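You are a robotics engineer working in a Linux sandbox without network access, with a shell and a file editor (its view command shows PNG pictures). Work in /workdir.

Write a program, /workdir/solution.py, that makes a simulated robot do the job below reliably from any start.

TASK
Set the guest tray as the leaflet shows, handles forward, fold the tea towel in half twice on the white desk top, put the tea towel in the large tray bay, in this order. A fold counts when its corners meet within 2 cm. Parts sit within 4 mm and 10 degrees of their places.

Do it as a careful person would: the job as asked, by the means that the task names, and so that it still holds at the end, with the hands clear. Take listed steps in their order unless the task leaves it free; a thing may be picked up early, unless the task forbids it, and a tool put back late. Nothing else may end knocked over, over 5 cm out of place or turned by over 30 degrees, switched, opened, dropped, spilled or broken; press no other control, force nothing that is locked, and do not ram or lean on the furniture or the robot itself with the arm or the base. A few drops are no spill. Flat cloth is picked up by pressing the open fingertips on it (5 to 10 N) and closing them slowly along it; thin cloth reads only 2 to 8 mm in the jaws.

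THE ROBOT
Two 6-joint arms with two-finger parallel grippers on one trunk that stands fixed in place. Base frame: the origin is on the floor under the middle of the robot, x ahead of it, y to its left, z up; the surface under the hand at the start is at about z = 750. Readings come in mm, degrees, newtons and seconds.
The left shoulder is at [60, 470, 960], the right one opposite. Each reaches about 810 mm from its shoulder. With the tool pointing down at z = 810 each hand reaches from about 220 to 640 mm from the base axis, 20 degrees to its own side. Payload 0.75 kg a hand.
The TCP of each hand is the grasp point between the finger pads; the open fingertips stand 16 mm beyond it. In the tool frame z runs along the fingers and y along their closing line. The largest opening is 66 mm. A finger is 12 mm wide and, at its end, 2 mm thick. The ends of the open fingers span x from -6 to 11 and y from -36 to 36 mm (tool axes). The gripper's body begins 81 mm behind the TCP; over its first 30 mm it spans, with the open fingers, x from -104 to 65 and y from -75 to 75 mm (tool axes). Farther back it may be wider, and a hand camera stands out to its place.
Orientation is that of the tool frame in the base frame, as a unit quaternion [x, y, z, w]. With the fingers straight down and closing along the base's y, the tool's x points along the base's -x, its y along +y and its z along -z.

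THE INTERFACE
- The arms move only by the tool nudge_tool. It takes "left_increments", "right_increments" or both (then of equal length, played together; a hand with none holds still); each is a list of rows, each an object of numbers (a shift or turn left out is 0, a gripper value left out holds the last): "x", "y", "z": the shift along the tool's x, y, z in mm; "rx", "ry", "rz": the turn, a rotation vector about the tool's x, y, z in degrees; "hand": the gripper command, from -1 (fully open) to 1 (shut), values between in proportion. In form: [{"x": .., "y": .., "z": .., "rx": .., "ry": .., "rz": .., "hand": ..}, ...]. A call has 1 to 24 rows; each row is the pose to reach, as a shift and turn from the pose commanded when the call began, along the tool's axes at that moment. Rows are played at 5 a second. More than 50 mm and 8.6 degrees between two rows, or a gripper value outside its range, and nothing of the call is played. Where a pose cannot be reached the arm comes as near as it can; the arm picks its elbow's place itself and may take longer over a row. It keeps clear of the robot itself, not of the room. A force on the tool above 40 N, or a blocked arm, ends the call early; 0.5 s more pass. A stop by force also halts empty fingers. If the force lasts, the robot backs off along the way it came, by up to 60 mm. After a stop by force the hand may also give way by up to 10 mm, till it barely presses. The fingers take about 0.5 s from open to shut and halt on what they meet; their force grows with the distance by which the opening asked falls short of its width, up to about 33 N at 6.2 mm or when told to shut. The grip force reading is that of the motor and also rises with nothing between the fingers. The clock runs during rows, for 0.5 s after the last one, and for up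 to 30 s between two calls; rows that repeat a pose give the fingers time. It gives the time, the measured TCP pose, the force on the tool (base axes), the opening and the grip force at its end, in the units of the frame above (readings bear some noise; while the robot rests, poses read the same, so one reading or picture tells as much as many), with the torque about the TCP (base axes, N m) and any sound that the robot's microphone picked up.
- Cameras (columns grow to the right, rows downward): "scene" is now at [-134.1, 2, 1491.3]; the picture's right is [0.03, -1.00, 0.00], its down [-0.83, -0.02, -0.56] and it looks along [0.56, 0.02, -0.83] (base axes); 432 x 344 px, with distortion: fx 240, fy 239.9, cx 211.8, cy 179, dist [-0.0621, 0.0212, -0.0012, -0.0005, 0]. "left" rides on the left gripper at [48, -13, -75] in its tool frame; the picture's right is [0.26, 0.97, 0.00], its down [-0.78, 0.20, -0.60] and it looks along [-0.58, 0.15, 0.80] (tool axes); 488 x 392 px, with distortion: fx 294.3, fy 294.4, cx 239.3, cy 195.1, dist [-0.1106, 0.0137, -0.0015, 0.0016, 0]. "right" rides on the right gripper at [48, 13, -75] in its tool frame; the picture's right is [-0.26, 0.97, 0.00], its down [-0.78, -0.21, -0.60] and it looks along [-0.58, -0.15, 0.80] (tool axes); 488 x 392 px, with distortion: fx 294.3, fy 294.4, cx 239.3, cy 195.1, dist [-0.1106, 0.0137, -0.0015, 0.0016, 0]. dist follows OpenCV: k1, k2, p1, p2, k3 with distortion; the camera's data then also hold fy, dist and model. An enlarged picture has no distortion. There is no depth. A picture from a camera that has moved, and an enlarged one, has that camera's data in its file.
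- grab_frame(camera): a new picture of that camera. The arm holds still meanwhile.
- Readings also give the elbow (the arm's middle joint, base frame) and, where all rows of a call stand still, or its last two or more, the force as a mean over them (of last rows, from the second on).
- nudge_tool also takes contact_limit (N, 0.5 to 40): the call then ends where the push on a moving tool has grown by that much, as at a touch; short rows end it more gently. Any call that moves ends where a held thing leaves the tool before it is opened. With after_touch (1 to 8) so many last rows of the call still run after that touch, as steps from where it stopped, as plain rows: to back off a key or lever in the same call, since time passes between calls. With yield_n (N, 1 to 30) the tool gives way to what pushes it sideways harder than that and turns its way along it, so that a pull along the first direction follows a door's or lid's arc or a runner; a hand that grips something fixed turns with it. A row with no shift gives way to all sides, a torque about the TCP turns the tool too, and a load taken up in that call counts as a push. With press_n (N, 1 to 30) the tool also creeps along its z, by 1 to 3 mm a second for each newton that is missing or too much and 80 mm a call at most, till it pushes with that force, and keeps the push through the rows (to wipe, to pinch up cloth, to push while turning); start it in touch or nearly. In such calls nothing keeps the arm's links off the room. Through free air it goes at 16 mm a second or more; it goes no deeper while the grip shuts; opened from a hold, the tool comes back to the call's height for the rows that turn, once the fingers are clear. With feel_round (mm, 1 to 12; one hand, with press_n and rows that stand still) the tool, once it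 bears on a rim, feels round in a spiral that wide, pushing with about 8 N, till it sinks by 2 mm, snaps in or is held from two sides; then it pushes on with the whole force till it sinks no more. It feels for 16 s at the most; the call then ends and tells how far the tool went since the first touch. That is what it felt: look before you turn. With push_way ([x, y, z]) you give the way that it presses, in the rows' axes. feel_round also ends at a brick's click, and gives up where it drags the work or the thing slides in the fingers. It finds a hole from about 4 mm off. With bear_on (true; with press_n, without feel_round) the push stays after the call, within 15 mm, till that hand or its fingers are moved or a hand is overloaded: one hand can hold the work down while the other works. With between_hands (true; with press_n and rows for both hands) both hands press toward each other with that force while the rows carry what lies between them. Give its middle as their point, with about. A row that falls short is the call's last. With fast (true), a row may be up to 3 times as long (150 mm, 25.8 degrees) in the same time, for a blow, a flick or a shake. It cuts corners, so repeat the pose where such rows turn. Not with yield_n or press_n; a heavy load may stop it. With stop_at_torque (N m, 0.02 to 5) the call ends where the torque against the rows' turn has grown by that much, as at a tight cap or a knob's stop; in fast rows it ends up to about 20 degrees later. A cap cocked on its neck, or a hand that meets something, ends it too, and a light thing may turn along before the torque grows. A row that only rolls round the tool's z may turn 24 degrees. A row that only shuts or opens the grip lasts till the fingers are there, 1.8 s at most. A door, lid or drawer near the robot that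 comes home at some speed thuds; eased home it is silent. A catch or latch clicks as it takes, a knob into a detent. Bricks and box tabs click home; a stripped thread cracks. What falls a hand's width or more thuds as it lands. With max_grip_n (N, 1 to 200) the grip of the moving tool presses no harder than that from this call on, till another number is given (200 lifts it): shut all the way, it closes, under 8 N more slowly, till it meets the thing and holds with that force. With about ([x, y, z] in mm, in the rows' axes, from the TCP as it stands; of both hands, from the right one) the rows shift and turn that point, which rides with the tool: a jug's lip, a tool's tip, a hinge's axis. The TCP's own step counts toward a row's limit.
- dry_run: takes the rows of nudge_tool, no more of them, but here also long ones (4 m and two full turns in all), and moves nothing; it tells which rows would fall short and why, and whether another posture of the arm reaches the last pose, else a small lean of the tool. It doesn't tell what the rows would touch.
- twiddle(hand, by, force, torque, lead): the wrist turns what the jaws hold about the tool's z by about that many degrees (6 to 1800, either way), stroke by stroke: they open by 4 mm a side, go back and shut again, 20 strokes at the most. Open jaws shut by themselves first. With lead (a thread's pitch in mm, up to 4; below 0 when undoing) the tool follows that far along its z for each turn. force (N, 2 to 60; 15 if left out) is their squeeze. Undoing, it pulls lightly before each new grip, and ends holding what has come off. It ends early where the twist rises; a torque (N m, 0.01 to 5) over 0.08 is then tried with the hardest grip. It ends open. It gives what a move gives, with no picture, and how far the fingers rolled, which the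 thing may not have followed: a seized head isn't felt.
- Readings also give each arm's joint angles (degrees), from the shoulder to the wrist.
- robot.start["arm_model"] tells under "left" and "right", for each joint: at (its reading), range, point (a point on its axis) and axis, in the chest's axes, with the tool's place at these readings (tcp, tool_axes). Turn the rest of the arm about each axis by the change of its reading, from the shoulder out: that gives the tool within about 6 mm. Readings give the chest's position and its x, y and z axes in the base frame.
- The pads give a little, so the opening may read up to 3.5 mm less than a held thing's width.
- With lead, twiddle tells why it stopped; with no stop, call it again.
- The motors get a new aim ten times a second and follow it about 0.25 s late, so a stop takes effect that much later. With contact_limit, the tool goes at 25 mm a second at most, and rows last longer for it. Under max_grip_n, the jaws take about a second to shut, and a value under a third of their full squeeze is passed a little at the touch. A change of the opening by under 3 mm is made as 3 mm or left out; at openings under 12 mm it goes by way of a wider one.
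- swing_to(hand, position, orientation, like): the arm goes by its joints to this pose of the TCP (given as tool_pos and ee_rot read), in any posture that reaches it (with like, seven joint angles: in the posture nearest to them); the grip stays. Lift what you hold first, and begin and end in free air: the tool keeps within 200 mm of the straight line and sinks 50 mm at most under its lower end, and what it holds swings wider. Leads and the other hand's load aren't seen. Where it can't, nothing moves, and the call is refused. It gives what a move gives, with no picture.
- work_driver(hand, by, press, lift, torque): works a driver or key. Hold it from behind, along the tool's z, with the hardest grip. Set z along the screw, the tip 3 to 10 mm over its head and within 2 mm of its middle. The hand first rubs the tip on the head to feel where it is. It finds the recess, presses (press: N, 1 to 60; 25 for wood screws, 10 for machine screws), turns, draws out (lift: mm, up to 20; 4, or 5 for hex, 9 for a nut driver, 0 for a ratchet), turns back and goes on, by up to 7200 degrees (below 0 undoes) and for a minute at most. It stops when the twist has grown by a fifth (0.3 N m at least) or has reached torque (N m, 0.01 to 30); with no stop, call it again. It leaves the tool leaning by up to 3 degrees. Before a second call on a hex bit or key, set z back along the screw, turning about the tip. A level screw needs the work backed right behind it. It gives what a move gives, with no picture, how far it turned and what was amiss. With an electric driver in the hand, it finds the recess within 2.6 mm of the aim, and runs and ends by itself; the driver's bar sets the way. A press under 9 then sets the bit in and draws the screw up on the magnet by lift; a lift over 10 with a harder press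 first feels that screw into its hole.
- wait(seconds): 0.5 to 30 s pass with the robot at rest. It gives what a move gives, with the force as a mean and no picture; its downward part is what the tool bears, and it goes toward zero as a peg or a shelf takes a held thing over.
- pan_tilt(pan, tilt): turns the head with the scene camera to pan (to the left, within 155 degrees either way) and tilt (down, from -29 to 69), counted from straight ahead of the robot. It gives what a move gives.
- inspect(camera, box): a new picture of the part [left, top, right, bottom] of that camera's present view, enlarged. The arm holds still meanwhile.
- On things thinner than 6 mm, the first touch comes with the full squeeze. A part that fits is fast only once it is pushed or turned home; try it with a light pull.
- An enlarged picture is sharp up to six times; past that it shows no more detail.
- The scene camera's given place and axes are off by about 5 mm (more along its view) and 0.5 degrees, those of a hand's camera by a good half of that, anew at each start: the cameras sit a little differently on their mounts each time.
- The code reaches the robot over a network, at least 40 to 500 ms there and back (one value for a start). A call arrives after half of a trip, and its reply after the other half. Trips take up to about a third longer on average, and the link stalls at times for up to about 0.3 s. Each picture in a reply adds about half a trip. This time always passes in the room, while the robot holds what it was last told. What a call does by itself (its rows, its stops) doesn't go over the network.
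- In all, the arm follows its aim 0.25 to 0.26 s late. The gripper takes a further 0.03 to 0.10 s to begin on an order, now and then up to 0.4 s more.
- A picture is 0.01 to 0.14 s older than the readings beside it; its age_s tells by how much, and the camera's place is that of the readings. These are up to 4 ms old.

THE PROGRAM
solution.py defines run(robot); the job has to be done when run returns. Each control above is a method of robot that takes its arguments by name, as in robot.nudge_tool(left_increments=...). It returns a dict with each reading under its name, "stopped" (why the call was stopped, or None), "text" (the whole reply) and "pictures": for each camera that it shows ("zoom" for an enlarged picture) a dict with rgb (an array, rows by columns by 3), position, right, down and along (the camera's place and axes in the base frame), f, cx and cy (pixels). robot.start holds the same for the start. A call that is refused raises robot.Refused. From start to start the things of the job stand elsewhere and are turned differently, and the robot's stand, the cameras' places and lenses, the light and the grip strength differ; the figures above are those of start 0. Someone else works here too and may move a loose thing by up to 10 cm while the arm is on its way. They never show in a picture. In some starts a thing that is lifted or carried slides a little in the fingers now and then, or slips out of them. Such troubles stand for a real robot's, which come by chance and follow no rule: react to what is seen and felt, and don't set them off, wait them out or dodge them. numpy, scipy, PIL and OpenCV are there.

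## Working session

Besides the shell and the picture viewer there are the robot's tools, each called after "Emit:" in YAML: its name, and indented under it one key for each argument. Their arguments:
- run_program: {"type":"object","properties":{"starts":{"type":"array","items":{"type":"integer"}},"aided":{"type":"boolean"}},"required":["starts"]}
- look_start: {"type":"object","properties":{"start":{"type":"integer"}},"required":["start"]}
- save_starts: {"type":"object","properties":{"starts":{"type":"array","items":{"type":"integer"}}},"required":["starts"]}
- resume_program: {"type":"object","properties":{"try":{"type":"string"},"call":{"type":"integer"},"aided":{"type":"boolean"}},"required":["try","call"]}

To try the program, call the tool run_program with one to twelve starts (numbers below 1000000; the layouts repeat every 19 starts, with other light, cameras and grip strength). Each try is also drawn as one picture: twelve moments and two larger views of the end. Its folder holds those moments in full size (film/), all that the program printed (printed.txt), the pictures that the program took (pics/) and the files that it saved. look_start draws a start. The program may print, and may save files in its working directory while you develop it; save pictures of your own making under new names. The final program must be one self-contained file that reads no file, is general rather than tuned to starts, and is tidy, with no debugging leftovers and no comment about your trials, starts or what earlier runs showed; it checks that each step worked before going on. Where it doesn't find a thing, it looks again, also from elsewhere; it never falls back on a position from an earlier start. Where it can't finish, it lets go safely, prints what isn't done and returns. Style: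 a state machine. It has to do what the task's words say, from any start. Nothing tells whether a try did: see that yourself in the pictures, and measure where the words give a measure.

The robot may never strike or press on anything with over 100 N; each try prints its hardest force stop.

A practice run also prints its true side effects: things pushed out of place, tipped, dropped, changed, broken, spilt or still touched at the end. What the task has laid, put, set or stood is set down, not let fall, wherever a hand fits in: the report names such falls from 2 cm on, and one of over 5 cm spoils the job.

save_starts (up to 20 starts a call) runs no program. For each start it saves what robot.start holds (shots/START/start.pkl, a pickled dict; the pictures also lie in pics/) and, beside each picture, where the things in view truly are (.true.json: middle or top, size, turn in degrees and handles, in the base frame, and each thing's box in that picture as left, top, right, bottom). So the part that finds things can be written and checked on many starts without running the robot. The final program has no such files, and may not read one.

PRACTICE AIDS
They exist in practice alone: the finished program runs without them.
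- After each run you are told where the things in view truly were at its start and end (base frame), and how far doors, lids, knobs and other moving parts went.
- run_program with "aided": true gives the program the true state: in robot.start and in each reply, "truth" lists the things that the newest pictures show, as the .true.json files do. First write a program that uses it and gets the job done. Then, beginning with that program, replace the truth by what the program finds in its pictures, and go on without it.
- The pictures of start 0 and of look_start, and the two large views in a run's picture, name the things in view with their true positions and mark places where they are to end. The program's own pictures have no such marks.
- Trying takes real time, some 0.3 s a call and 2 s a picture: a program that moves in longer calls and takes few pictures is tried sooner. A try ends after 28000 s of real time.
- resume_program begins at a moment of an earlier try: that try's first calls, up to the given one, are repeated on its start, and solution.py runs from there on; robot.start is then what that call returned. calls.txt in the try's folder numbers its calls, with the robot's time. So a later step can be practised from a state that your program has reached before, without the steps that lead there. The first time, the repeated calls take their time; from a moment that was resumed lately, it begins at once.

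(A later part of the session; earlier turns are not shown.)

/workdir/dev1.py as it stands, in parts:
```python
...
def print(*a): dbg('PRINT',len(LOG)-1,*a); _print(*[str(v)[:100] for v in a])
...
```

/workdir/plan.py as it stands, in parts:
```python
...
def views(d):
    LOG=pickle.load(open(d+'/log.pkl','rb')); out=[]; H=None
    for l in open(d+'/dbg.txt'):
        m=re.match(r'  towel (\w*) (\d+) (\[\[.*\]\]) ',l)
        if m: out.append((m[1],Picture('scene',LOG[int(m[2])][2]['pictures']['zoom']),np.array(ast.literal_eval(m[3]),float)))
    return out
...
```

```bash
cd /workdir && cat src/c_cell.py src/d_parts.py src/g_job.py
```

```text
# --------------------------------------------------------------- work cell

TRAY_FLOOR, TRAY_RIM = DESK + 5, DESK + 20
PLATE_EDGE, PLATE_TOP = 190.0, 835.0
RINGS_TO_BAY, RINGS_TO_MIDDLE, TRAY_HALF = 171.0, 116.0, np.array([160.0, 145.0])
SEARCH_LOW, SEARCH_HIGH = np.array([180.0, -620.0]), np.array([800.0, 660.0])
SHEET_HALF_WIDTH, SHEET_LENGTH, SHEET_SLOPE = 210.0, 300.0, np.array([0.49, 0.0, 0.872])


def box_corners(low, high, top=DESK + 70):
    return np.array([(x, y, z) for x in (low[0], high[0]) for y in (low[1], high[1]) for z in (DESK, top)])


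def gripper_points(opening=66.0):
    """Points on the outside of the fingers and of the gripper's body, in the tool frame."""
    points = []
    for back in (0, 8, 16, 26, 36, 50, 65, 80, 97):
        points += [(x, side * (opening / 2 + y), 16 - back) for side in (1, -1) for y in (0, 2.5 + .41 * back)
                   for x in np.linspace(max(-3 - .35 * back, -28), min(8.5 + .22 * back, 24), 3)]
    for x, y, z in (((-30, 30), 75, (-81, -115)), ((-104, -50), 27, (-84, -140)), ((36, 66), 30, (-66, -100)),
                    ((-40, 50), 38, (-115, -200))):
        points += [(a, b, c) for a in np.linspace(*x, 4) for b in np.linspace(-y, y, 2 + y // 10) for c in z]
    return np.array(points, float)


GRIPPER = gripper_points()


class Cell:
    """The two arms, the cameras, and what is known of the desk."""

    def __init__(self, robot):
        self.robot, self.world = robot, World()
        self.arms = {side: Arm(robot, side, lambda side=side: self.world.x[self.world.arm[side]]) for side in SIDES}
        self.overview = Picture("scene", robot.start["pictures"]["scene"])
        self.first_sights = {side: Picture(side, robot.start["pictures"][side], self.arms[side]) for side in SIDES}
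        self.leaflet = None

    def photo(self, arm):
        picture = Picture(arm.side, self.robot.grab_frame(camera=arm.side)["pictures"][arm.side], arm)
        self.world.aim(picture)
        return picture

    def zoom(self, points):
        """An enlarged scene picture that takes in these points."""
        self.world.aim(self.overview)
        pixels = np.clip(self.overview.pixels(points), 0, np.array(self.overview.light.shape[::-1]) - 1)
        box = [int(value) for value in np.r_[pixels.min(0), np.ceil(pixels.max(0))]]
        picture = Picture("scene", self.robot.inspect(camera="scene", box=box)["pictures"]["zoom"])
        self.world.aim(picture)
        return picture

    def park(self, arm):
        """Take an arm up and aside, out of the scene camera's view."""
        outward = np.sign(SHOULDER[arm.side][1])
        aside = tool_pose(np.array([300, 540 * outward, DESK + 260]), 10 * outward, 0)
        if np.linalg.norm((arm.tool() - aside)[:3, 3]) > 30:
            self.travel(arm, aside)

    def make_way(self, arm=None):
        """Park every arm but this one."""
        for other in self.arms.values():
            if other is not arm:
                self.park(other)

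    def clearance(self, points, but=(), floor=TRAY_RIM):
        """Least gap between the points (..., n, 3) and the floor, the robot's plate, the leaflet and the things."""
        world = self.world
        gaps = [points[..., 2] - floor, np.maximum(points[..., 0] - PLATE_EDGE, points[..., 2] - PLATE_TOP)]
        for thing in world.holders + world.cups:
            if thing.found and thing not in but:
                offset = points - world.top(thing)
                gaps.append(np.maximum(np.linalg.norm(offset[..., :2], axis=-1) - thing.top_radius, offset[..., 2]))
                if thing.kind == "holder":
                    gaps.append(self.handle_gap(points, thing))
        if self.leaflet is not None:
            x, y, z = np.moveaxis(apply(inverse(self.leaflet), points), -1, 0)
            ahead = z * SHEET_SLOPE[0] - x * SHEET_SLOPE[2]
            gaps.append(np.max([ahead, abs(y) - SHEET_HALF_WIDTH, z - SHEET_LENGTH * SHEET_SLOPE[2]], 0) - 5)
        return np.min(gaps, 0).min(-1)

    def handle_gap(self, points, holder):
        offset = points - self.world.top(holder) - 41 * heading(holder.handle())
        return np.maximum(np.linalg.norm(offset[..., :2], axis=-1) - 9, offset[..., 2])

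    def travel(self, arm, goal, body=GRIPPER, but=()):
        """Move through free air to a pose, by the first of some routes that is clear."""
        start, end = arm.q, arm.solve(goal)
        if end is None:
            raise Trouble(f"a pose is beyond the reach of the {arm.side} arm")

        def gap(q):
            return self.clearance(apply(arm.tool(q), body), but)

        def lifted(q, height, back):
            tool = raised(arm.tool(q), height)
            tool[:2, 3] -= back * heading(q[0])[:2]
            return arm.solve(tool) if arm.margin(tool) > -8 else q

        wanted, rated = min(12, gap(start) - 2, gap(end) - 2), []
        for height, back in ((0, 0), (25, 0), (0, 50), (50, 0), (50, 60), (50, 130), (100, 30), (100, 130)):
            route = [start, lifted(start, height, back), lifted(end, height, back), end] if height + back else [start, end]
            least = min(gap(q) for a, b in zip(route, route[1:])
                        for q in np.linspace(a, b, 3 + int(abs(b - a).max() / 3)))
            rated.append((least, route))
            if least >= wanted:
                break
        arm.swing(max(rated, key=lambda pair: pair[0])[1])

    def find_rings(self):
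        """Find the tray by its four rings."""
        world, low, high = self.world, np.array([330.0, -260.0]), np.array([660.0, 320.0])
        for _ in range(2):
            picture = self.zoom(box_corners(low, high, DESK + 20))
            feet = [world.foot(ring) for ring in world.rings if world.spot(picture, ring, low, high, TRAY_FLOOR, .1)]
            if len(feet) < 2:
                low, high = SEARCH_LOW, SEARCH_HIGH
                continue
            low, high = np.min(feet, 0)[:2] - 110, np.max(feet, 0)[:2] + 110
        if len(world.learn(picture, world.rings)[0]) < 4:
            raise Trouble("the tray's rings were not found")

    def tray(self):
        """Pose of the tray: at the middle of the row of rings, x pointing away from the large bay."""
        feet = np.array([self.world.foot(ring) for ring in self.world.rings])
        row = np.linalg.svd(feet - feet.mean(0))[2][0]
        return pose(feet.mean(0), turn([0, 0, bearing(row * np.sign(row[1])) - 90]))

    def find_leaflet(self):
        """Find the leaning sheet behind the tray by its outline: it is warmer in tone than the room."""
        middle = self.tray()[:3, 3] * [1, 1, 0] + [90, -70, DESK]
        picture = self.zoom(np.vstack([box_corners(middle - [60, 300, 0], middle + [0, 300, 0]), middle + [200, 0, 280]]))
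        warmth = (picture.rgb[..., 0] - picture.rgb[..., 2]) / picture.light

        def outline(grow):
            corners = [side * (SHEET_HALF_WIDTH + grow) * heading(90) + up * SHEET_SLOPE for side, up in
                       ((1, -grow), (-1, -grow), (-1, SHEET_LENGTH + grow), (1, SHEET_LENGTH + grow))]
            return np.linspace(corners, np.roll(corners, 1, 0), 14)[1:-1].reshape(-1, 3)

        places, rated = middle + np.mgrid[-60:61:3, -120:121:3, 0:1].reshape(3, -1).T, []
        for yaw in range(-9, 10, 2):
            inside, outside = (sample(warmth, picture.pixels(places[:, None] + outline(grow) @ turn([0, 0, yaw]).T))
                               for grow in (-4, 4))
            scores = np.tanh((inside - outside) / .06).mean(1)
            rated.append((scores.max(), pose(places[np.argmax(scores)], turn([0, 0, yaw]))))
        score, self.leaflet = max(rated, key=lambda pair: pair[0])
        if score < 0.25:
            raise Trouble("the leaflet was not found")

    def find_things(self, things):
        """Find holders and cups afresh, first beside the tray and then anywhere on the desk."""
        world, beside = self.world, self.tray()[1, 3] - 130
        for thing in things:
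            thing.found = False
        for low, high in (((180, -600), (790, beside)), ((180, -640), (520, beside + 40)), ((450, -640), (800, beside + 40)),
                          ((180, beside - 40), (640, beside + 320)), ((180, beside + 240), (800, 660))):
            lost = [thing for thing in things if not thing.found]
            if not lost:
                break
            picture = self.zoom(box_corners(low, high))
            spotted = [thing for thing in lost if world.spot(picture, thing, low, high, DESK + 3, 3)]
            for thing in world.learn(picture, spotted + world.rings)[1]:
                thing.found = thing.kind == "ring"

    def touch_tray(self, shift):
        """Allow that a touch has slid the tray, and all that stands on it, by about `shift` mm."""
        world, to_tray = self.world, inverse(self.tray())
        world.jog([thing for thing in world.things if thing.found
                   and (abs(apply(to_tray, world.foot(thing))[:2] + [RINGS_TO_MIDDLE, 0]) < TRAY_HALF).all()], shift)

    def check_things(self):
        """Look over the desk from above, and find anew whatever is not where it was."""
        world, loose, missed = self.world, self.world.holders + self.world.cups, []
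        self.make_way()
        for near_tray in (True, False):
            group = [thing for thing in loose if thing.found and (world.foot(thing)[1] > self.tray()[1, 3] - 150) == near_tray]
            group += world.rings * near_tray
            if group:
                feet = np.array([world.foot(thing) for thing in group])
                missed += world.learn(self.zoom(box_corners(feet.min(0) - 60, feet.max(0) + 60)), group, near_tray)[1]
        for thing in loose:
            thing.found &= thing not in missed or bool(thing.kind == "holder" and world.cup_in(thing))
        self.find_things([thing for thing in loose if not thing.found])

    def calibrate(self, arm):
        """Show the rings to a hand's camera from several sides, to learn the errors of its arm."""
        world, tray, side = self.world, self.tray(), np.sign(SHOULDER[arm.side][1])
        world.seat_camera([self.first_sights[arm.side], self.photo(arm)])
        views = [(25, 0, 18, (-50, 0, 185)), (45, -85, 8, (-70, 0, 130)), (50, -40, 30, (-20, 0, 125)),
                 (70, 25, 0, (-60, 0, 150)), (30, -15, 5, (-200, 0, 190))]
        if arm.side == "left":
            views += [(60, -55, 25, (-190, 0, 300)), (60, -100, 25, (-170, 0, 290))]
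        confirmed = 0
        for along, yaw, lean, at in views:
            goal = tool_pose(apply(tray, (0, along * side, 0)), yaw * side, lean, at)
            for _ in range(20):
                if arm.margin(goal) < 12 or self.clearance(apply(goal, GRIPPER)) < 25:
                    goal[:3, 3] += 6 * unit(SHOULDER[arm.side] - goal[:3, 3])
            self.travel(arm, goal)
            picture = self.photo(arm)
            seen, _ = world.learn(picture, None if confirmed else world.rings, doubt=(64, 24, 12)[min(confirmed, 2)])
            confirmed += len(seen) >= 2
        if confirmed < 3:
            raise Trouble(f"the {arm.side} hand's camera did not find the rings")


# -------------------------------------------------------- holders and cups

RIM_IN_HAND = {"holder": np.array([1.5, 0, -4]), "cup": np.array([1.5, 0, 3])}
SQUEEZE = {"holder": 20, "cup": 3}
CUP_IN_JAWS = 55.4
LEANS, TURNS = np.array([0, 10, 19, 27, 34, -10, -20]), np.arange(0, 360, 10)
NEVER = 1e4
BUMP = 14  # newtons of push that end a descent


def grip_on(thing, lean, turned):
    """Pose of the tool, in the frame of a thing's stand, that takes it round its rim."""
    return tool_pose(thing.height * UP, turned, lean, RIM_IN_HAND[thing.kind])


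def outline_of(thing):
    """Points on a thing, in the frame of its stand."""
    around = heading(np.arange(0, 360, 30))
    handle = [(50, 0, 16), (50, 0, 36)] if thing.kind == "holder" else np.zeros((0, 3))
    return np.vstack([thing.foot_radius * around, thing.top_radius * around + thing.height * UP, handle])


class Parts:
    """Moves holders and cups; where one grip won't do, by way of the large bay."""

    def __init__(self, cell):
        self.cell, self.world = cell, cell.world
        self.in_hand = None

    def place_in_ring(self, holder):
        ring = self.world.rings[self.world.holders.index(holder)]
        return spun(pose(self.world.foot(ring), self.cell.tray()[:3, :3]), 180)

    def rests_at(self, thing, stand):
        off = inverse(stand) @ self.world.stand(thing)
        return (thing.found and np.linalg.norm(off[:2, 3]) < 3.8 and off[2, 3] < 2.8 and off[2, 2] > np.cos(np.radians(5))
                and (thing.kind == "cup" or abs(bearing(off[:3, 0])) < 6.5))

    def is_set(self, holder):
        """Whether a holder sits in its ring with the handle forward."""
        return self.rests_at(holder, self.place_in_ring(holder))

    def free_spot(self, thing):
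        """A free stand in the large bay that both arms reach."""
        tray = self.cell.tray()
        middle = apply(inverse(tray), (0, 0, 0))[1].clip(-45, 45)
        spots = [tray @ pose((-RINGS_TO_BAY + ahead, aside, 0)) for ahead, aside in
                 ((0, middle), (0, 75), (0, -75), (45, middle), (-45, middle))]
        return max(spots, key=lambda spot: min(self.cell.clearance(apply(spot, outline_of(thing)), [thing], 0), 35))

    def costs(self, arm, thing, stand):
        """How awkward each grip (lean, turn) is on a thing at this stand."""
        tools = [stand @ grip_on(thing, lean, turned) for lean in LEANS for turned in TURNS]
        reach = np.array([arm.ease(raised(tool, 20)) for tool in tools])
        room = self.cell.clearance(np.array([apply(tool, GRIPPER) for tool in tools]), [thing], DESK - 20)
        costs = (12 / np.maximum(reach, .1)) ** 2 + (8 / np.maximum(room, .1)) ** 2 + NEVER * ((reach < 3) | (room < 2))
        return costs.reshape(len(LEANS), -1) + ((LEANS[:, None] - 8) / 25) ** 2 + .7 * (LEANS[:, None] <= 0)

    def plan(self, thing, goal):
        """The first hop of the easiest way to a goal: its cost, arm, grip, and the stand where it ends."""
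        spot, arms = self.free_spot(thing), list(self.cell.arms.values())
        start, relay, end = (np.array([[np.roll(costs, -spin, 1) for spin in range(len(TURNS))]
                                       for costs in (self.costs(arm, thing, stand) for arm in arms)])
                             for stand in (self.world.stand(thing), spot, goal))
        if thing.kind == "holder":
            end[:, 1:] = NEVER
            for costs in (start, relay):
                costs += NEVER * (abs(wrap(2 * TURNS)) > 100)
        onward = (relay + end.min(1, keepdims=True)).min((0, 2, 3))
        ways = np.array([start[:, :1] + end, start[:, :1] + relay + onward[:, None, None] + 3])
        relayed, side, spin, lean, turned = np.unravel_index(np.argmin(ways), ways.shape)
        if ways.min() >= NEVER:
            raise Trouble(f"no grip was found for the {thing}")
        return (ways.min(), arms[side], grip_on(thing, LEANS[lean], TURNS[turned]),
                spun(spot if relayed else goal, TURNS[spin]))

    def hop(self, thing, goal):
        """Bring a thing to its goal, or else into the large bay."""
        _, arm, grip, _ = self.plan(thing, goal)
        self.cell.make_way(arm)
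        self.look(arm, thing, raised(self.world.stand(thing) @ grip, 105), 20)
        _, chosen, grip, stand = self.plan(thing, goal)
        if chosen is arm and not self.rests_at(thing, goal):
            self.take(arm, thing, grip)
            self.set_down(arm, thing, stand)

    def look(self, arm, thing, tool, doubt):
        """Look at a thing from this pose of the tool, doubting the camera's aim by so many pixels."""
        self.cell.travel(arm, arm.within_reach(tool))
        picture = self.cell.photo(arm)
        if not doubt or thing not in self.world.learn(picture, doubt=doubt)[0]:
            self.world.loosen(thing, 4, 2, 5)
            self.world.track(picture, thing, 14)
            if thing not in self.world.learn(picture)[0]:
                raise Trouble(f"the {thing} is not where it was")

    def take(self, arm, thing, grip):
        world, rim = self.world, RIM_IN_HAND[thing.kind]
        arm.jaws(66)
        planned = world.stand(thing)
        world.loosen(thing, 1.5, 1, 2)
        self.look(arm, thing, raised(planned @ grip, 42), 10)
        stand = world.stand(thing)
        if thing.kind == "holder" and abs(wrap(thing.handle() - bearing(planned[:3, 0]))) > 12:
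            raise Trouble(f"the handle of the {thing} is not where it seemed")
        tool, top = stand @ grip, world.top(thing)
        arm.line(raised(tool, 22 - rim[2]), 14)
        arm.settle(top + (22 - rim[2]) * UP, rim)
        self.cell.touch_tray(.3)
        arm.settle(top, rim, 1.8, 2, contact_limit=BUMP)
        arm.jaws(0, 0, max_grip_n=SQUEEZE[thing.kind])
        if not 35 < arm.opening < 63:
            raise Trouble(f"the jaws missed the {thing}")
        self.in_hand = arm, thing, inverse(arm.tool()) @ stand
        arm.line(arm.within_reach(raised(arm.tool(), 30)), 10)

    def look_in_hand(self):
        """Measure anew how the thing sits between the fingers."""
        arm, thing, held = self.in_hand
        if arm.opening < 30:
            raise Trouble(f"the {thing} slipped out of the fingers")
        picture = self.cell.photo(arm)
        self.world.expect(thing, arm.tool() @ held, 3, 3, 3)
        if thing.kind == "cup":
            thing.squash = arm.tool()[:3, 1] * (CUP_IN_JAWS - arm.opening) / 2
        self.world.track(picture, thing, 8)
        if thing in self.world.learn(picture)[0]:
            held = inverse(self.world.frames(picture, self.world.x)[0]) @ self.world.stand(thing)
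            self.in_hand = arm, thing, held
        return held

    def set_down(self, arm, thing, stand):
        world = self.world
        in_holder = stand[2, 3] > TRAY_FLOOR + CUP_SEAT / 2
        above, brink, drop = (50, 42, 3) if in_holder else (30, 13, 1)
        held = self.look_in_hand()
        body = np.vstack([GRIPPER, apply(held, outline_of(thing))])
        self.cell.travel(arm, arm.within_reach(raised(stand, above) @ inverse(held)), body, [thing])
        held = self.look_in_hand()
        arm.line(raised(stand, brink) @ inverse(held), 10)
        arm.settle(stand[:3, 3] + brink * UP, held[:3, 3])
        if in_holder:
            arm.line(raised(stand, 20) @ inverse(held), 8)
        arm.settle(stand[:3, 3] + drop * UP, held[:3, 3], 1.8, 2, contact_limit=BUMP)
        arm.jaws(66, 66)
        self.in_hand = None
        for holder in world.holders:
            if np.linalg.norm(world.foot(holder) - stand[:3, 3]) < 20:
                world.loosen(holder, .7, .5, 1)
                holder.handle_votes *= 3 / max(holder.handle_votes.max(), 3)
        world.expect(thing, stand, 2, 1.5, 2)
        self.cell.touch_tray(.4)
        arm.settle(arm.tool()[:3, 3] + 24 * UP, tries=1)
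        self.look(arm, thing, raised(arm.tool(), 70), 0)

    def put_aside(self):
        """Set the thing in hand down in the large bay, turned as it suits the arm."""
        arm, thing, held = self.in_hand
        spot = self.free_spot(thing)
        arm.line(arm.within_reach(raised(arm.tool(), 30)), 10)

        def comfort(stand):
            tool = stand @ inverse(held)
            return min(arm.ease(raised(tool, 20)), self.cell.clearance(apply(tool, GRIPPER), [thing], DESK - 20))

        self.set_down(arm, thing, max((spun(spot, spin) for spin in TURNS), key=comfort))


# --------------------------------------------------------- the state machine

MOST_TROUBLES = 14


class Job:
    """Each state does one step, and names the state that comes next."""

    def __init__(self, robot):
        self.robot, self.cell = robot, Cell(robot)
        self.world, self.parts = self.cell.world, Parts(self.cell)
        self.troubles = 0

    def survey(self):
        cell = self.cell
        cell.make_way()
        cell.find_rings()
        cell.find_leaflet()
        cell.find_things(self.world.holders + self.world.cups)
        for arm in cell.arms.values():
            cell.make_way(arm)
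            cell.calibrate(arm)
        return self.check_tray

    def check_tray(self):
        parts, holders = self.parts, self.world.holders
        self.cell.check_things()
        for thing in holders + self.world.cups:
            if not thing.found:
                raise Trouble(f"the {thing} is not to be seen")
        if not all(map(parts.is_set, holders)):
            return self.set_holder
        return None if all(map(self.world.cup_in, holders)) else self.set_cup

    def set_holder(self):
        parts = self.parts
        for holder in self.world.holders:
            if not parts.is_set(holder):
                cup = self.world.cup_in(holder)
                parts.hop(cup or holder, parts.free_spot(cup) if cup else parts.place_in_ring(holder))
                return self.set_holder
        return self.check_tray

    def set_cup(self):
        parts, world = self.parts, self.world
        placed = [world.cup_in(holder) for holder in world.holders]
        if all(placed) or not all(map(parts.is_set, world.holders)):
            return self.check_tray
        seat = world.foot(world.holders[placed.index(None)]) * LEVEL + (TRAY_FLOOR + CUP_SEAT) * UP
        free = [cup for cup in world.cups if cup not in placed]
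        parts.hop(min(free, key=lambda cup: np.linalg.norm(world.foot(cup) - seat)), pose(seat))
        return self.set_cup

    def let_go(self):
        """Put down whatever a hand holds, and lift both hands clear."""
        parts = self.parts
        if parts.in_hand:
            arm, thing, _ = parts.in_hand
            try:
                if arm.opening > 30:
                    parts.put_aside()
            except Trouble:
                pass
            thing.found, parts.in_hand = False, None
        for arm in self.cell.arms.values():
            if arm.opening < 64:
                arm.jaws(66, 66)
            if arm.tool()[2, 3] < DESK + 110:
                arm.line(arm.within_reach(raised(arm.tool(), 45)), 12)

    def run(self):
        state = self.survey
        while state:
            try:
                state = state()
            except Trouble as trouble:
                print(f"{state.__name__}: {trouble}")
                self.troubles += 1
                self.let_go()
                self.cell.touch_tray(3)
                state = self.check_tray if self.troubles < 6 else None
```

```bash
cd /workdir && cat dev1.py p1.py mk.sh ed.py smoke2.py mock.py plan.py; ls runs | sed 's/_start.*//' | uniq -c; du -sh runs
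```

```text
import pickle, time
LOG = []
class Rec:
    def __init__(s, robot): s.r = robot; s.start = robot.start; s.Refused = robot.Refused; LOG.append(('start', {}, robot.start)); s.truth = robot.start.get('truth'); s.clock=0
    def __getattr__(s, n):
        def f(**k):
            r = getattr(s.r, n)(**k); LOG.append((n, k, r))
            if r.get('truth'): s.truth = r['truth']
            s.clock=r.get('clock',s.clock)
            return r
        return f
np.set_printoptions(linewidth=200, suppress=True, precision=1)
DBG=open('dbg.txt','w')
_print=print
def dbg(*a): _print(*a,file=DBG,flush=True)
def print(*a): dbg('PRINT',len(LOG)-1,*a); _print(*[str(v)[:100] for v in a])
_learn=World.learn
def learn(self,picture,*a,**k):
    self.reset(self.jitter,0,JITTER_SPREAD); c0=self.frames(picture,self.x)[0]; r=_learn(self,picture,*a,**k)
    d=np.eye(4) if c0 is None else inverse(c0)@self.frames(picture,self.x)[0]
    dbg('   learn',len(LOG)-1,picture.name,len(r[0]),'missed',[str(m) for m in r[1]],'jump',d[:3,3],turn_vector(d),'jit',np.round(abs(self.x[self.jitter]/JITTER_SPREAD).max(),1)); return r
World.learn=learn
def run(robot):
    t = time.time()
    try: main(Rec(robot))
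    except Exception as e:
        import traceback; dbg(traceback.format_exc()); print('CRASH',repr(e))
    finally:
        pickle.dump(LOG, open('log.pkl', 'wb')); print('real', round(time.time() - t), 'cpu', round(time.process_time()))
import os
def truth_of(robot,world,thing,off=np.zeros(3)):
    best=None
    for t in robot.truth or []:
        if t['name']==('small white cup' if thing.kind=='cup' else f'{thing.colour} cup holder'):
            c=np.array(t['centre'],float); h=t['yaw']-90
            if thing.kind=='holder': c=c-10.5*heading(h)
            c[2]=t['foot_top_z'][0]
            d=np.linalg.norm(c-world.foot(thing))
            if best is None or d<best[0]: best=d,c,h,t['tilt']
    return 'none' if best is None else f'est-true {world.foot(thing)-best[1]} handle {wrap(thing.handle()-best[2]):.0f} tilt true {best[3]} est {world.x[thing.slots[3:]]} z {best[1][2]} votes {thing.handle_votes.max():.1f}'
def spy(cls,name,after):
    f=getattr(cls,name)
    def g(self,*a,**k):
        r=f(self,*a,**k); after(self,r,*a,**k); return r
    setattr(cls,name,g)
spy(Arm,'settle',lambda s,r,*a,**k:dbg('    settle',len(LOG)-1,r,'F',s.force))
spy(Arm,'jaws',lambda s,r,*a,**k:dbg('    jaws',len(LOG)-1,a[-1],s.opening))
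spy(Parts,'plan',lambda s,r,t,g:dbg(' plan',t,s.world.foot(t),round(t.handle()),'cost %.1f'%r[0],r[1].side,'lean %.0f'%np.degrees(-np.arcsin(r[2][2,0])),'turn %.0f'%bearing(-r[2][:3,0]),'to',r[3][:3,3],'%.0f'%bearing(r[3][:3,0])))
spy(Parts,'look',lambda s,r,a,t,*_:dbg('  look',t,truth_of(s.cell.robot,s.world,t)))
spy(Parts,'look_in_hand',lambda s,r:dbg('  in hand rim',apply(r,UP*s.in_hand[1].height),'axis',np.degrees(r[:3,2]),'h',np.degrees(r[:3,0]),truth_of(s.cell.robot,s.world,s.in_hand[1])))
def main(robot):
    J=Job(robot); J.run(); W=J.world; P=J.parts
    print('set',[int(P.is_set(h)) for h in W.holders],[int(bool(W.cup_in(h))) for h in W.holders],'clock',robot.clock)
    for t in W.holders+W.cups: dbg('END',t,truth_of(robot,W,t))
cd /workdir; cat src/[a-z]_*.py dev1.py "$@" > solution.py; python3 names.py; date
def sub(f,a,b):
    f='/workdir/'+f; s=open(f).read(); assert s.count(a)==1,(f,a,s.count(a)); open(f,'w').write(s.replace(a,b))
def between(f,a,b,new):
    f='/workdir/'+f; s=open(f).read(); assert s.count(a)==1,(f,a,s.count(a)); i=s.index(a); j=s.index(b,i) if b else len(s); open(f,'w').write(s[:i]+new+s[j:])
A,B,C,D,E,F,G='src/a_base.py src/b_vision.py src/c_cell.py src/d_parts.py src/e_sight.py src/f_cloth.py src/g_job.py'.split()
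# loose smoke test: answers each call with the next logged reply of the same kind
import sys,os,pickle,traceback
L=pickle.load(open(sys.argv[1]+'/log.pkl','rb')); os.makedirs('/tmp/sm',exist_ok=True); code=open('solution.py').read(); os.chdir('/tmp/sm'); G={}; exec(compile(code,'sol','exec'),G)
class Stop(BaseException): pass
class R:
    start=L[0][2]; i=0; last=L[0][2]
    class Refused(Exception): pass
    def __getattr__(s,n):
        def f(**k):
            if s.i+1>=min(len(L),int(sys.argv[2])): raise Stop
            if n=='nudge_tool' and L[s.i+1][0]!=n: return dict(s.last,stopped=None)
            if n=='grab_frame' and (L[s.i+1][0]!=n or L[s.i+1][1]!=k): return dict(pictures=L[0][2]['pictures'])
            s.i=next(j for j in range(s.i+1,len(L)) if L[j][0]==n)
            if n=='nudge_tool': s.last=L[s.i][2]
            return L[s.i][2]
        return f
try: G['main'](G['Rec'](R()))
except Stop: print('ok')
import sys,os,pickle,runpy,numpy as np,traceback
from scipy.spatial.transform import Rotation as Ro
LOGF=os.environ.get('LOGF','/workdir/runs/011_start20/log.pkl'); LOG=pickle.load(open(LOGF,'rb'))
class Refused(Exception): pass
class Mock:
    Refused=Refused
    def __init__(s):
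        s.start=LOG[0][2]; s.state={k:v for k,v in s.start.items() if k!='pictures'}; s.n=0
    def nudge_tool(s,**k):
        s.n+=1
        for side in('left','right'):
            rows=k.get(side+'_increments')
            if not rows: continue
            assert len(rows)<=24
            p,R=np.array(s.state[side+'_tool_pos']),Ro.from_quat(s.state[side+'_ee_rot']); lp,lr=np.zeros(3),Ro.identity(); m=3 if k.get('fast') else 1
            for r in rows:
                d=np.array([r.get(a,0) for a in 'xyz']); q=Ro.from_rotvec(np.radians([r.get(a,0) for a in('rx','ry','rz')]))
                if np.linalg.norm(d-lp)>50*m or np.degrees((lr.inv()*q).magnitude())>8.6*m: raise Refused(f'row too far {d-lp} {np.degrees((lr.inv()*q).as_rotvec())}')
                lp,lr=d,q; s.state['clock']+=.2
                if 'hand' in r: s.state[side+'_opening']=max(2.1,33*(1-r['hand']))
            s.state[side+'_tool_pos']=(p+R.apply(lp)).tolist(); s.state[side+'_ee_rot']=(R*lr).as_quat().tolist()
        s.state['clock']+=.7
        return dict(s.state,stopped=None,pictures={})
    def inspect(s,**k): return [r for n,_,r in LOG if n=='inspect'][-1]
    def grab_frame(s,camera): return dict(pictures={camera:s.start['pictures'][camera]})
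    def wait(s,seconds): return dict(s.state,stopped=None,pictures={})
for n in sys.argv[1:]:
    d=f'/tmp/mock/start{n}'; os.makedirs(d,exist_ok=True); os.chdir(d); os.environ['MOCK']='1'; m=Mock()
    try: runpy.run_path('/workdir/solution.py')['run'](m); print(n,'ok',m.n,round(m.state['clock']))
    except Exception: print(n,traceback.format_exc(limit=-3))
import os,pickle,glob,re,cv2,numpy as np,sys,ast
exec(open('src/a_base.py').read()); exec(open('src/b_vision.py').read())
# plan.py RUNS tag[#n],.. [starts]  : towel-frame plan views
def views(d):
    LOG=pickle.load(open(d+'/log.pkl','rb')); out=[]; H=None
    for l in open(d+'/dbg.txt'):
        m=re.match(r'  towel (\w*) (\d+) (\[\[.*\]\]) ',l)
        if m: out.append((m[1],Picture('scene',LOG[int(m[2])][2]['pictures']['zoom']),np.array(ast.literal_eval(m[3]),float)))
    return out
def offset(pic,c):
    best=[]
    for i in range(4):
        a,b=unit(c[(i+1)%4]-c[i]),unit(c[i-1]-c[i]); s=np.arange(6,60,3.)[:,None]
        ins=np.vstack([c[i]+s*a+2.5*b,c[i]+s*b+2.5*a]); outs=np.vstack([c[i]+s*a-2.5*b,c[i]+s*b-2.5*a]); sh=np.c_[square_of_shifts(26,1),np.zeros(53*53)]
        f=np.log((pic.rgb[...,1]+3)/(pic.rgb[...,2]+3)); sc=np.tanh((sample(f,pic.pixels(ins+sh[:,None]))-sample(f,pic.pixels(outs+sh[:,None])))/.08).mean(1); best.append(sh[sc.argmax()])
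    return np.array(best)
if __name__=='__main__':
  cols=[]
  for run in sys.argv[1].split(','):
   for d in sorted(glob.glob(f'runs/{run}_*'),key=lambda s:int(s.split('start')[1])):
    if sys.argv[3:] and d.split('start')[1] not in sys.argv[3:]: continue
    V=views(d); off=offset(*V[0][1:]); p=[]
    for tag in sys.argv[2].split(','):
        name,_,n=tag.partition('#'); hit=[v for v in V if v[0]==name]
        if len(hit)<=int(n or 0): p.append(np.zeros((307,173,3),np.uint8)); continue
        _,pic,c=hit[int(n or 0)]; a,b=c[0]+off[0],c[3]+off[3]; u=unit((b-a)*[1,1,0]); v=np.cross(UP,u); o=(a+b)/2
        s,t=np.meshgrid(np.arange(230,-230,-1.5),np.arange(40,-219.5,-1.5),indexing='ij'); pts=o+s[...,None]*u+t[...,None]*v; pts[...,2]=754
        im=sample(pic.rgb,pic.pixels(pts)); im=np.clip(im*150/np.median(im),0,255).astype(np.uint8)[:,:,::-1].copy()
        for y in (0,-148.5): im[::3,int((40-y)/1.5)]=(0,0,255)
        cv2.putText(im,'%s %d,%d'%(d.split('start')[1],(c[1]-c[0])@v,(c[2]-c[3])@v),(3,12),0,0.4,(255,0,0),1); p.append(im)
    cols.append(np.vstack(p))
  cv2.imwrite(os.environ.get('OUT','v/a.png'),np.hstack(cols))
      1 002
      1 003
      1 004
      1 005
      3 006
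     10 007
      3 008
      5 009
      6 010
     10 011
     10 012
      8 013
     12 014
     12 015
     12 016
     12 017
     12 018
     12 019
     12 020
     12 021
     12 022
      2 023
      6 024
      4 025
     12 026
     12 027
      8 028
6.7G	runs
```

```bash
cd /workdir && df -h . | tail -1 && python3 plan.py 022 begin,MID,FLAP#0,FLAP#1 203 222 241 260 207 226 245 264 && cat cmp3.py && grep -n "strip_axes" *.py | head -3 && grep -A2 "def strip_axes" cl3.py cl4.py
```

```text
/dev/vda        252G  9.4G   72G  12% /
import sys,re,glob,numpy as np,ast
for run in sys.argv[1:]:
  for d in sorted(glob.glob(f'runs/{run}_*'),key=lambda s:int(s.split('start')[1])):
    out=[d.split('start')[1]]; prev=None
    for l in open(d+'/dbg.txt'):
        if l.startswith('VARIANT'): out.append(l[8:].strip()+' |')
        if 'closed' in l: out.append('o%.1f'%float(l.split()[-1]))
        if 'left the tool' in l or 'stopped' in l: out.append('STOP')
        m=re.match(r'  towel (\w*) (\d+) (\[\[.*\]\]) (\S+) (\S+)',l)
        if m:
            c=np.array(ast.literal_eval(m[3]),float); u=c[3]-c[0]; u[2]=0; u/=np.linalg.norm(u)+1e-9
            if m[1] in('SECOND','BAY'): u=np.array([1,0,0.]) if c[:,1].mean()>480 else np.array([0,1,0.])
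            v=np.array([-u[1],u[0],0]); f=lambda w:'(%d,%d,%d)'%(round(w@u),round(w@v),w[2])
            if m[1] in('MID','FLAP'): out.append('N'+f(c[1]-c[0])+'F'+f(c[2]-c[3])+'d%d/%d'%(np.linalg.norm(c[0]-prev[0]),np.linalg.norm(c[3]-prev[3])))
            if m[1] in('MID','FLAP','begin'): prev=c
            if m[1] in('SECOND','BAY'): out.append(m[1][:3]+' 10'+f(c[1]-c[0])+' 23'+f(c[2]-c[3])+' 30'+f(c[3]-c[0])+' max %d'%max(np.linalg.norm(a-b) for a in c for b in c))
    print(*out)
cl4.py:16:def strip_axes(c): u=unit((c[3]-c[0]+c[2]-c[1])*FLAT); return u,np.cross(UP,u)
cl4.py:18:    L=C.arms['left']; u,v=strip_axes(c); p=(c[0]+c[1])/2*FLAT; p=p+min((c[0]-p)@u,(c[1]-p)@u)*u; yaw=bearing(u)-90
cl5.py:29:    L=C.arms['left']; u,v=strip_axes(c); p=(c[0]+c[1])/2*FLAT; p=p+min((c[0]-p)@u,(c[1]-p)@u)*u; yaw=bearing(u)-90
cl4.py:def strip_axes(c): u=unit((c[3]-c[0]+c[2]-c[1])*FLAT); return u,np.cross(UP,u)
cl4.py-def direct2(C,c,d,w,pitch,z,high,cz,cw=16):
cl4.py-    L=C.arms['left']; u,v=strip_axes(c); p=(c[0]+c[1])/2*FLAT; p=p+min((c[0]-p)@u,(c[1]-p)@u)*u; yaw=bearing(u)-90
```

```bash
cd /workdir && cat runs/022_start203/dbg.txt | cut -c1-220 | tail -70
```

```text
   learn 4 scene 4 missed [] jump [0. 0. 0.] [0. 0. 0.] jit 0.0
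   learn 7 left 4 missed [] jump [-0.7 -6.7 -0.7] [ 4.   2.2 -6.6] jit 0.0
   learn 9 left 4 missed [] jump [-0.4  1.5 -0.2] [-0.5 -0.1 -0.1] jit 0.2
   learn 11 left 3 missed [] jump [-0.9  0.3  1.4] [-0.1  0.1  0.1] jit 0.2
   learn 13 left 4 missed [] jump [ 0.3 -0.1  0.2] [0.1 0.2 0.1] jit 0.8
   learn 15 left 3 missed [] jump [0.3 0.  0.1] [-0.  -0.1 -0. ] jit 0.2
   learn 17 left 4 missed [] jump [ 2.1 -0.9  1.1] [ 0.  -0.1  0.1] jit 0.5
   learn 19 left 4 missed [] jump [-0.3  0.7  0. ] [-0.1 -0.  -0.1] jit 1.0
  towel begin 21 [[302, 592, 752], [281, 298, 751], [697, 271, 754], [713, 568, 752]] 0.99 762.0 near [ -21. -294.   -1.] far [ -16. -297.    2.]
offset [12.5 -2.5  0. ]
VARIANT 0 0 170 -12 130 -5 / 44 2 18 1 33
    closed 27 g [502. 290. 751.] yaw -4 off [ 3.8 -0.3  0.9] open 2.2
  towel  29 [[304, 585, 752], [285, 288, 751], [697, 265, 754], [711, 563, 752]] 0.98 760.0 near [ -19. -297.   -1.] far [ -14. -298.    2.]
    led [506.4 425.6 902.7] None open 2.2
  towel apex 31 [[301, 585, 752], [427, 367, 751], [547, 357, 753], [715, 556, 752]] 0.59 911.0 near [ 126. -218.   -1.] far [-168. -199.    1.]
    led [515.1 553.6 760.6] None open 2.2
  towel down 33 [[301, 585, 752], [433, 376, 751], [541, 373, 754], [715, 556, 752]] 0.56 775.0 near [ 132. -209.   -1.] far [-174. -183.    2.]
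    led [515.6 554.6 794.4] None open 32.1
  towel MID 39 [[301, 585, 752], [432, 376, 751], [541, 372, 754], [715, 556, 752]] 0.56 775.0 near [ 131. -209.   -1.] far [-174. -184.    2.]
   wedge [-4.   0.5 -2. ] 56 0.9477187
   hand [-2.5 -1.  -2. ] 60 0.98281217
    closed 48 g [556.  377.2 751. ] yaw -30 off [1.9 4.1 1.3] open 1.8
  towel  50 [[301, 585, 752], [432, 376, 751], [548, 385, 759], [715, 555, 752]] 0.56 778.0 near [ 131. -209.   -1.] far [-167. -170.    7.]
    led [632.2 450.2 911.6] None open 1.8
  towel apex 52 [[301, 585, 752], [431, 375, 751], [620, 453, 917], [714, 557, 752]] 0.51 917.0 near [ 130. -210.   -1.] far [ -94. -104.  165.]
    led [715.9 543.5 768. ] None open 1.8
  towel down 54 [[302, 586, 752], [425, 379, 751], [702, 546, 773], [716, 558, 752]] 0.52 773.0 near [ 123. -207.   -1.] far [-14. -12.  21.]
    led [717.  543.2 805.8] None open 31.7
  towel FLAP 60 [[302, 586, 752], [425, 379, 751], [717, 559, 759], [716, 558, 751]] 0.52 770.0 near [ 123. -207.   -1.] far [1. 1. 8.]
   wedge [-2.5 -1.   1. ] 104 0.95400476
   hand [-2.5 -1.   1. ] 104 0.98196965
    closed 69 g [432.6 385.2 751. ] yaw 14 off [-0.7  3.1  1. ] open 2.0
  towel  71 [[302, 586, 752], [423, 391, 751], [717, 559, 759], [716, 558, 751]] 0.53 771.0 near [ 121. -195.   -1.] far [1. 1. 8.]
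    led [370.8 472.3 875.9] None open 1.8
  towel apex 73 [[302, 586, 752], [361, 475, 875], [716, 560, 758], [716, 558, 751]] 0.48 882.0 near [  59. -111.  123.] far [0. 2. 7.]
    led [320.3 573.9 770.2] None open 1.8
  towel down 75 [[302, 590, 752], [311, 576, 769], [709, 565, 758], [714, 559, 751]] 0.5 776.0 near [  9. -14.  17.] far [-5.  6.  7.]
    led [318.5 573.8 804.1] None open 31.9
  towel FLAP 81 [[302, 591, 751], [309, 581, 758], [709, 565, 758], [714, 559, 751]] 0.5 765.0 near [  7. -10.   7.] far [-5.  6.  7.]
    pressed [-2.5  1.1  0.5] roll 2.147885745635306 wanted 0.0
    closed 88 g [329.9 510.7 753. ] yaw -93 off [-6.9  3.2 -0.3] open 2.2
  towel  90 [[301, 590, 751], [303, 580, 757], [704, 566, 758], [709, 559, 751]] 0.49 765.0 near [  2. -10.   6.] far [-5.  7.  7.]
    led [346.6 514.1 965.4] None open 2.2
  towel hang 92 [[359, 520, 775], [301, 543, 937], [612, 580, 758], [624, 568, 751]] 0.33 971.0 near [-58.  23. 162.] far [-12.  12.   7.]
    led [480.6 508.2 869.1] None open 2.2
  towel half 94 [[376, 534, 754], [435, 551, 847], [613, 580, 758], [624, 568, 751]] 0.34 875.0 near [59. 17. 93.] far [-11.  12.   7.]
    led [588.3 501.9 766.2] None open 2.2
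  towel laid 96 [[389, 530, 752], [558, 567, 765], [613, 580, 758], [624, 568, 751]] 0.31 775.0 near [169.  37.  13.] far [-11.  12.   7.]
    led [586.7 501.3 767.5] None open 66.0
    led [672.  497.1 811.9] None open 66.0
  towel SECOND 104 [[412, 534, 752], [590, 570, 773], [619, 581, 757], [630, 570, 751]] 0.3 779.0 near [178.  36.  21.] far [-11.  11.   6.]
```

View /workdir/v/a.png

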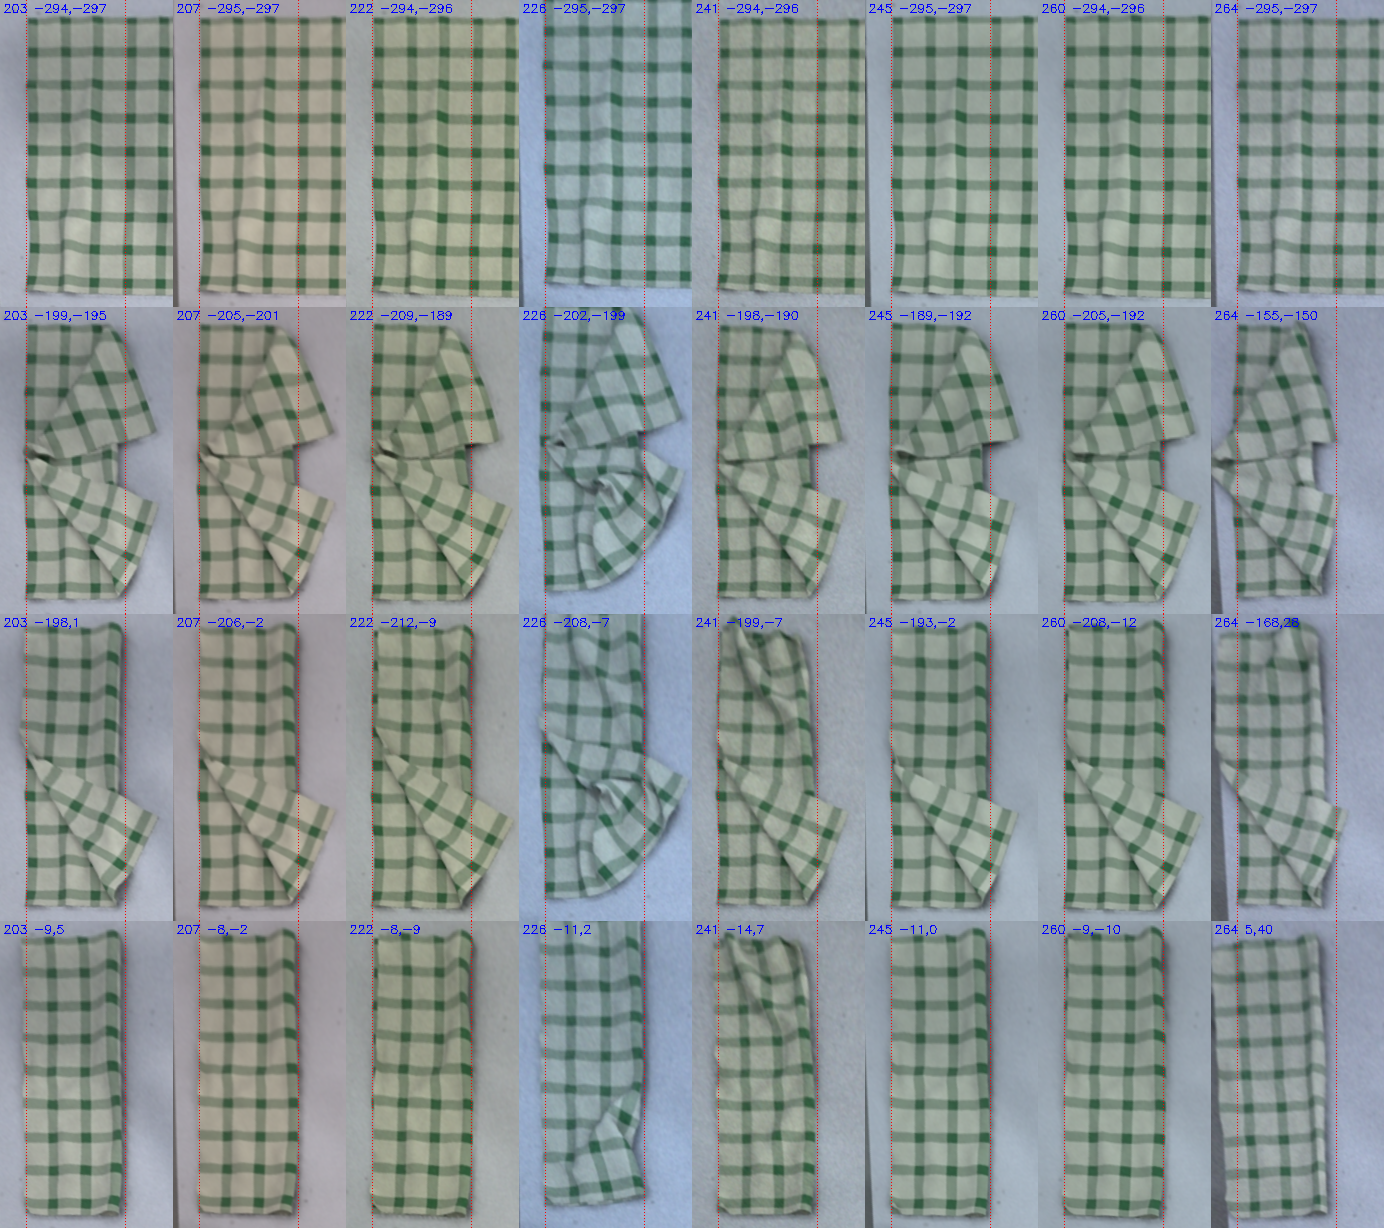

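```bash
cd /workdir && python3 cmp3.py 022 && python3 - <<'E'
import json,glob
for k in range(19):
    t=json.load(open(glob.glob(f'shots/{k}/pics/*scene*.true.json')[0]))
    t=t if isinstance(t,list) else t.get('things',t)
    for x in t:
        if x['name']=='tea towel': print(k,[list(map(int,c[:2])) for c in x['own_corners']],end=' ')
        if 'tray' in x['name'] and 'bay' not in x['name']: print('tray',[int(v) for v in x['centre'][:2]],x['yaw'],end=' ')
    print()
E
```

```text
203 0 0 170 -12 130 -5 / 44 2 18 1 33 | o2.2 N(145,-199,-1)F(-161,-196,2)d7/12 o1.8 N(137,-198,-1)F(1,1,8)d1/2 o2.0 N(8,-9,7)F(-5,6,7)d5/2 o2.2 SEC 10(178,36,21) 23(-11,11,6) 30(218,36,-1) max 220
207 0 0 150 -12 130 -5 / 44 -2 18 1 33 | o2.2 N(148,-204,-1)F(-163,-203,2)d5/9 o1.5 N(147,-205,-1)F(2,-3,6)d0/3 o1.8 N(10,-9,6)F(1,-3,6)d5/5 o3.4 SEC 10(-1,-11,-10) 23(-1,-1,4) 30(0,-1,-13) max 14
208 0 0 150 -5 150 -12 / 40 0 18 1 45 | o2.0 N(154,-197,-1)F(-178,-188,2)d14/17 o1.7 N(147,-202,-1)F(5,9,5)d10/5 o1.7 N(5,-1,7)F(-3,20,4)d1/1 o3.0 SEC 10(27,2,4) 23(-3,24,4) 30(59,-6,-20) max 62
222 0 1 170 -12 130 -5 / 44 2 18 2 40 | o1.9 N(142,-209,-1)F(-172,-191,2)d6/9 o1.5 N(134,-212,-1)F(4,-10,3)d4/14 o1.9 N(15,-8,7)F(3,-10,3)d5/4 o2.6 SEC 10(-8,-11,-14) 23(3,-9,1) 30(-4,4,-17) max 19
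226 0 1 150 -12 130 -5 / 40 2 18 2 40 | o2.7 N(178,-203,-1)F(-164,-199,2)d14/11 o2.0 N(176,-208,-1)F(6,-8,1)d7/11 o2.0 N(12,-12,5)F(-1,3,5)d6/1 o7.4 SEC 10(-5,-11,-7) 23(0,3,1) 30(-3,-7,-10) max 13
227 0 1 150 -5 150 -12 / 48 2 18 2 45 | o1.9 N(150,-196,-1)F(-166,-196,2)d10/13 o1.9 N(145,-197,-1)F(-2,4,5)d1/3 o2.3 N(12,-8,10)F(-5,5,5)d5/0 o3.0 SEC 10(21,-4,5) 23(-4,7,2) 30(50,-9,-20) max 54
241 1 0 170 -12 130 -5 / 40 0 18 1 45 | o2.0 N(148,-197,-1)F(-173,-191,2)d6/7 o1.6 N(144,-199,-1)F(3,-8,6)d1/2 o1.9 N(10,-14,9)F(-10,7,3)d5/1 o6.0 SEC 10(1,-16,-15) 23(-7,11,3) 30(17,-14,-18) max 28
245 1 0 150 -12 130 -5 / 44 2 18 1 33 | o2.3 N(149,-188,-1)F(-169,-194,2)d7/13 o1.7 N(144,-192,-1)F(-1,-2,4)d4/5 o2.1 N(13,-11,9)F(-3,0,4)d8/6 o3.0 SEC 10(-3,-6,-13) 23(-3,0,2) 30(-6,-2,-13) max 14
246 1 0 150 -5 150 -12 / 44 -2 18 1 33 | o2.1 N(156,-153,-1)F(-171,-144,0)d6/7 o1.9 N(151,-159,-1)F(-19,-33,26)d8/6 o2.1 N(7,-67,3)F(-23,-53,6)d0/1 o2.7 SEC 10(7,-66,3) 23(-21,-49,1) 30(37,-15,-12) max 66
260 1 1 170 -12 130 -5 / 48 2 18 2 45 | o2.2 N(145,-203,-1)F(-161,-195,2)d2/8 o1.9 N(141,-206,-1)F(-4,-12,11)d1/9 o2.0 N(15,-9,7)F(-6,-10,11)d2/4 o4.1 SEC 10(1,-8,-13) 23(-2,-8,9) 30(8,2,-19) max 20
264 1 1 150 -12 130 -5 / 44 2 18 2 40 | o2.0 N(157,-155,-1)F(-174,-151,1)d8/13 o4.0 STOP o1.6 N(146,-168,-1)F(-2,29,0)d22/23 o2.0 N(0,6,6)F(-12,40,0)d1/0 o2.0 SEC 10(155,55,7) 23(-29,47,-6) 30(218,33,-4) max 220
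265 1 1 150 -5 150 -12 / 40 2 18 2 40 | o2.3 N(155,-150,-1)F(-170,-125,0)d1/12 o1.7 N(149,-159,-1)F(-19,-23,34)d10/11 o2.3 N(22,1,6)F(-17,-51,11)d1/1 o4.0 SEC 10(-8,3,-9) 23(-19,-46,3) 30(24,22,-22) max 49
tray [401, 32] -90.0 0 [[232, 465], [337, 190], [725, 341], [615, 617]] tray [699, -60] -90.0 
tray [415, 36] -87.0 1 [[315, 513], [301, 219], [718, 202], [727, 500]] tray [702, -59] -88.0 
tray [408, 26] -93.0 2 [[313, 558], [311, 263], [728, 264], [725, 561]] 
tray [401, 16] -89.0 3 [[327, 587], [270, 297], [680, 222], [732, 515]] tray [704, -37] -88.0 
tray [408, 18] -93.0 4 [[328, 583], [271, 293], [681, 217], [733, 509]] tray [703, -58] -89.0 
tray [409, 30] -94.0 5 [[265, 469], [300, 178], [714, 232], [672, 526]] 
tray [364, -30] -90.0 6 [[303, 545], [260, 253], [673, 196], [712, 491]] tray [648, -92] -88.0 
tray [400, 49] -93.0 7 [[340, 605], [253, 323], [653, 204], [735, 490]] 
tray [368, -18] -87.0 8 [[247, 527], [268, 233], [684, 267], [657, 563]] tray [651, -101] -90.0 
tray [370, -31] -87.0 9 [[221, 493], [256, 200], [670, 253], [629, 548]] tray [659, -105] -90.0 
tray [395, 26] -92.0 10 [[303, 492], [320, 198], [736, 225], [714, 522]] tray [704, -74] -89.0 
tray [399, 32] -87.0 11 [[300, 528], [340, 236], [753, 298], [706, 591]] tray [702, -34] -88.0 
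tray [403, 24] -91.0 12 [[290, 517], [364, 232], [767, 341], [686, 628]] tray [705, -74] -92.0 
tray [413, 27] -92.0 13 [[302, 592], [281, 298], [697, 271], [713, 568]] 
tray [405, 44] -86.0 14 [[312, 589], [250, 301], [659, 218], [716, 510]] tray [704, -42] -91.0 
tray [403, 18] -89.0 15 [[322, 473], [360, 180], [773, 237], [729, 531]] 
tray [394, 38] -90.0 16 [[224, 506], [286, 218], [692, 310], [625, 599]] tray [693, -42] -88.0 
tray [405, 37] -94.0 17 [[296, 602], [284, 307], [701, 294], [708, 591]] tray [696, -52] -89.0 
tray [406, 33] -89.0 18 [[294, 572], [245, 281], [657, 217], [701, 511]] tray [691, -55] -90.0 
```

```bash
cd /workdir && cat > tv.py <<'E'
import sys; from plan import *
rows=[]
for s in sys.argv[1:]:
    V=views('runs/022_start'+s); pick=[v for v in V if v[0] in('apex','down','hang','half','laid','SECOND')]; ims=[]
    for tag,pic,c in pick:
        im=np.clip(pic.rgb*140/np.median(pic.rgb),0,255).astype(np.uint8)[:,:,::-1]; im=cv2.resize(im,(330,int(330*im.shape[0]/im.shape[1]))); o=np.zeros((300,330,3),np.uint8); o[:min(300,len(im))]=im[:300]
        cv2.putText(o,tag+str(pic.rgb.shape[:2]),(3,12),0,.45,(0,0,255),1); ims.append(o)
    ims=ims[:10]; rows+=[np.hstack(ims[:5]),np.hstack(ims[5:10])]
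cv2.imwrite('v/a.png',np.vstack(rows))
E
python3 tv.py 207 203
```

```text
(no output)
```

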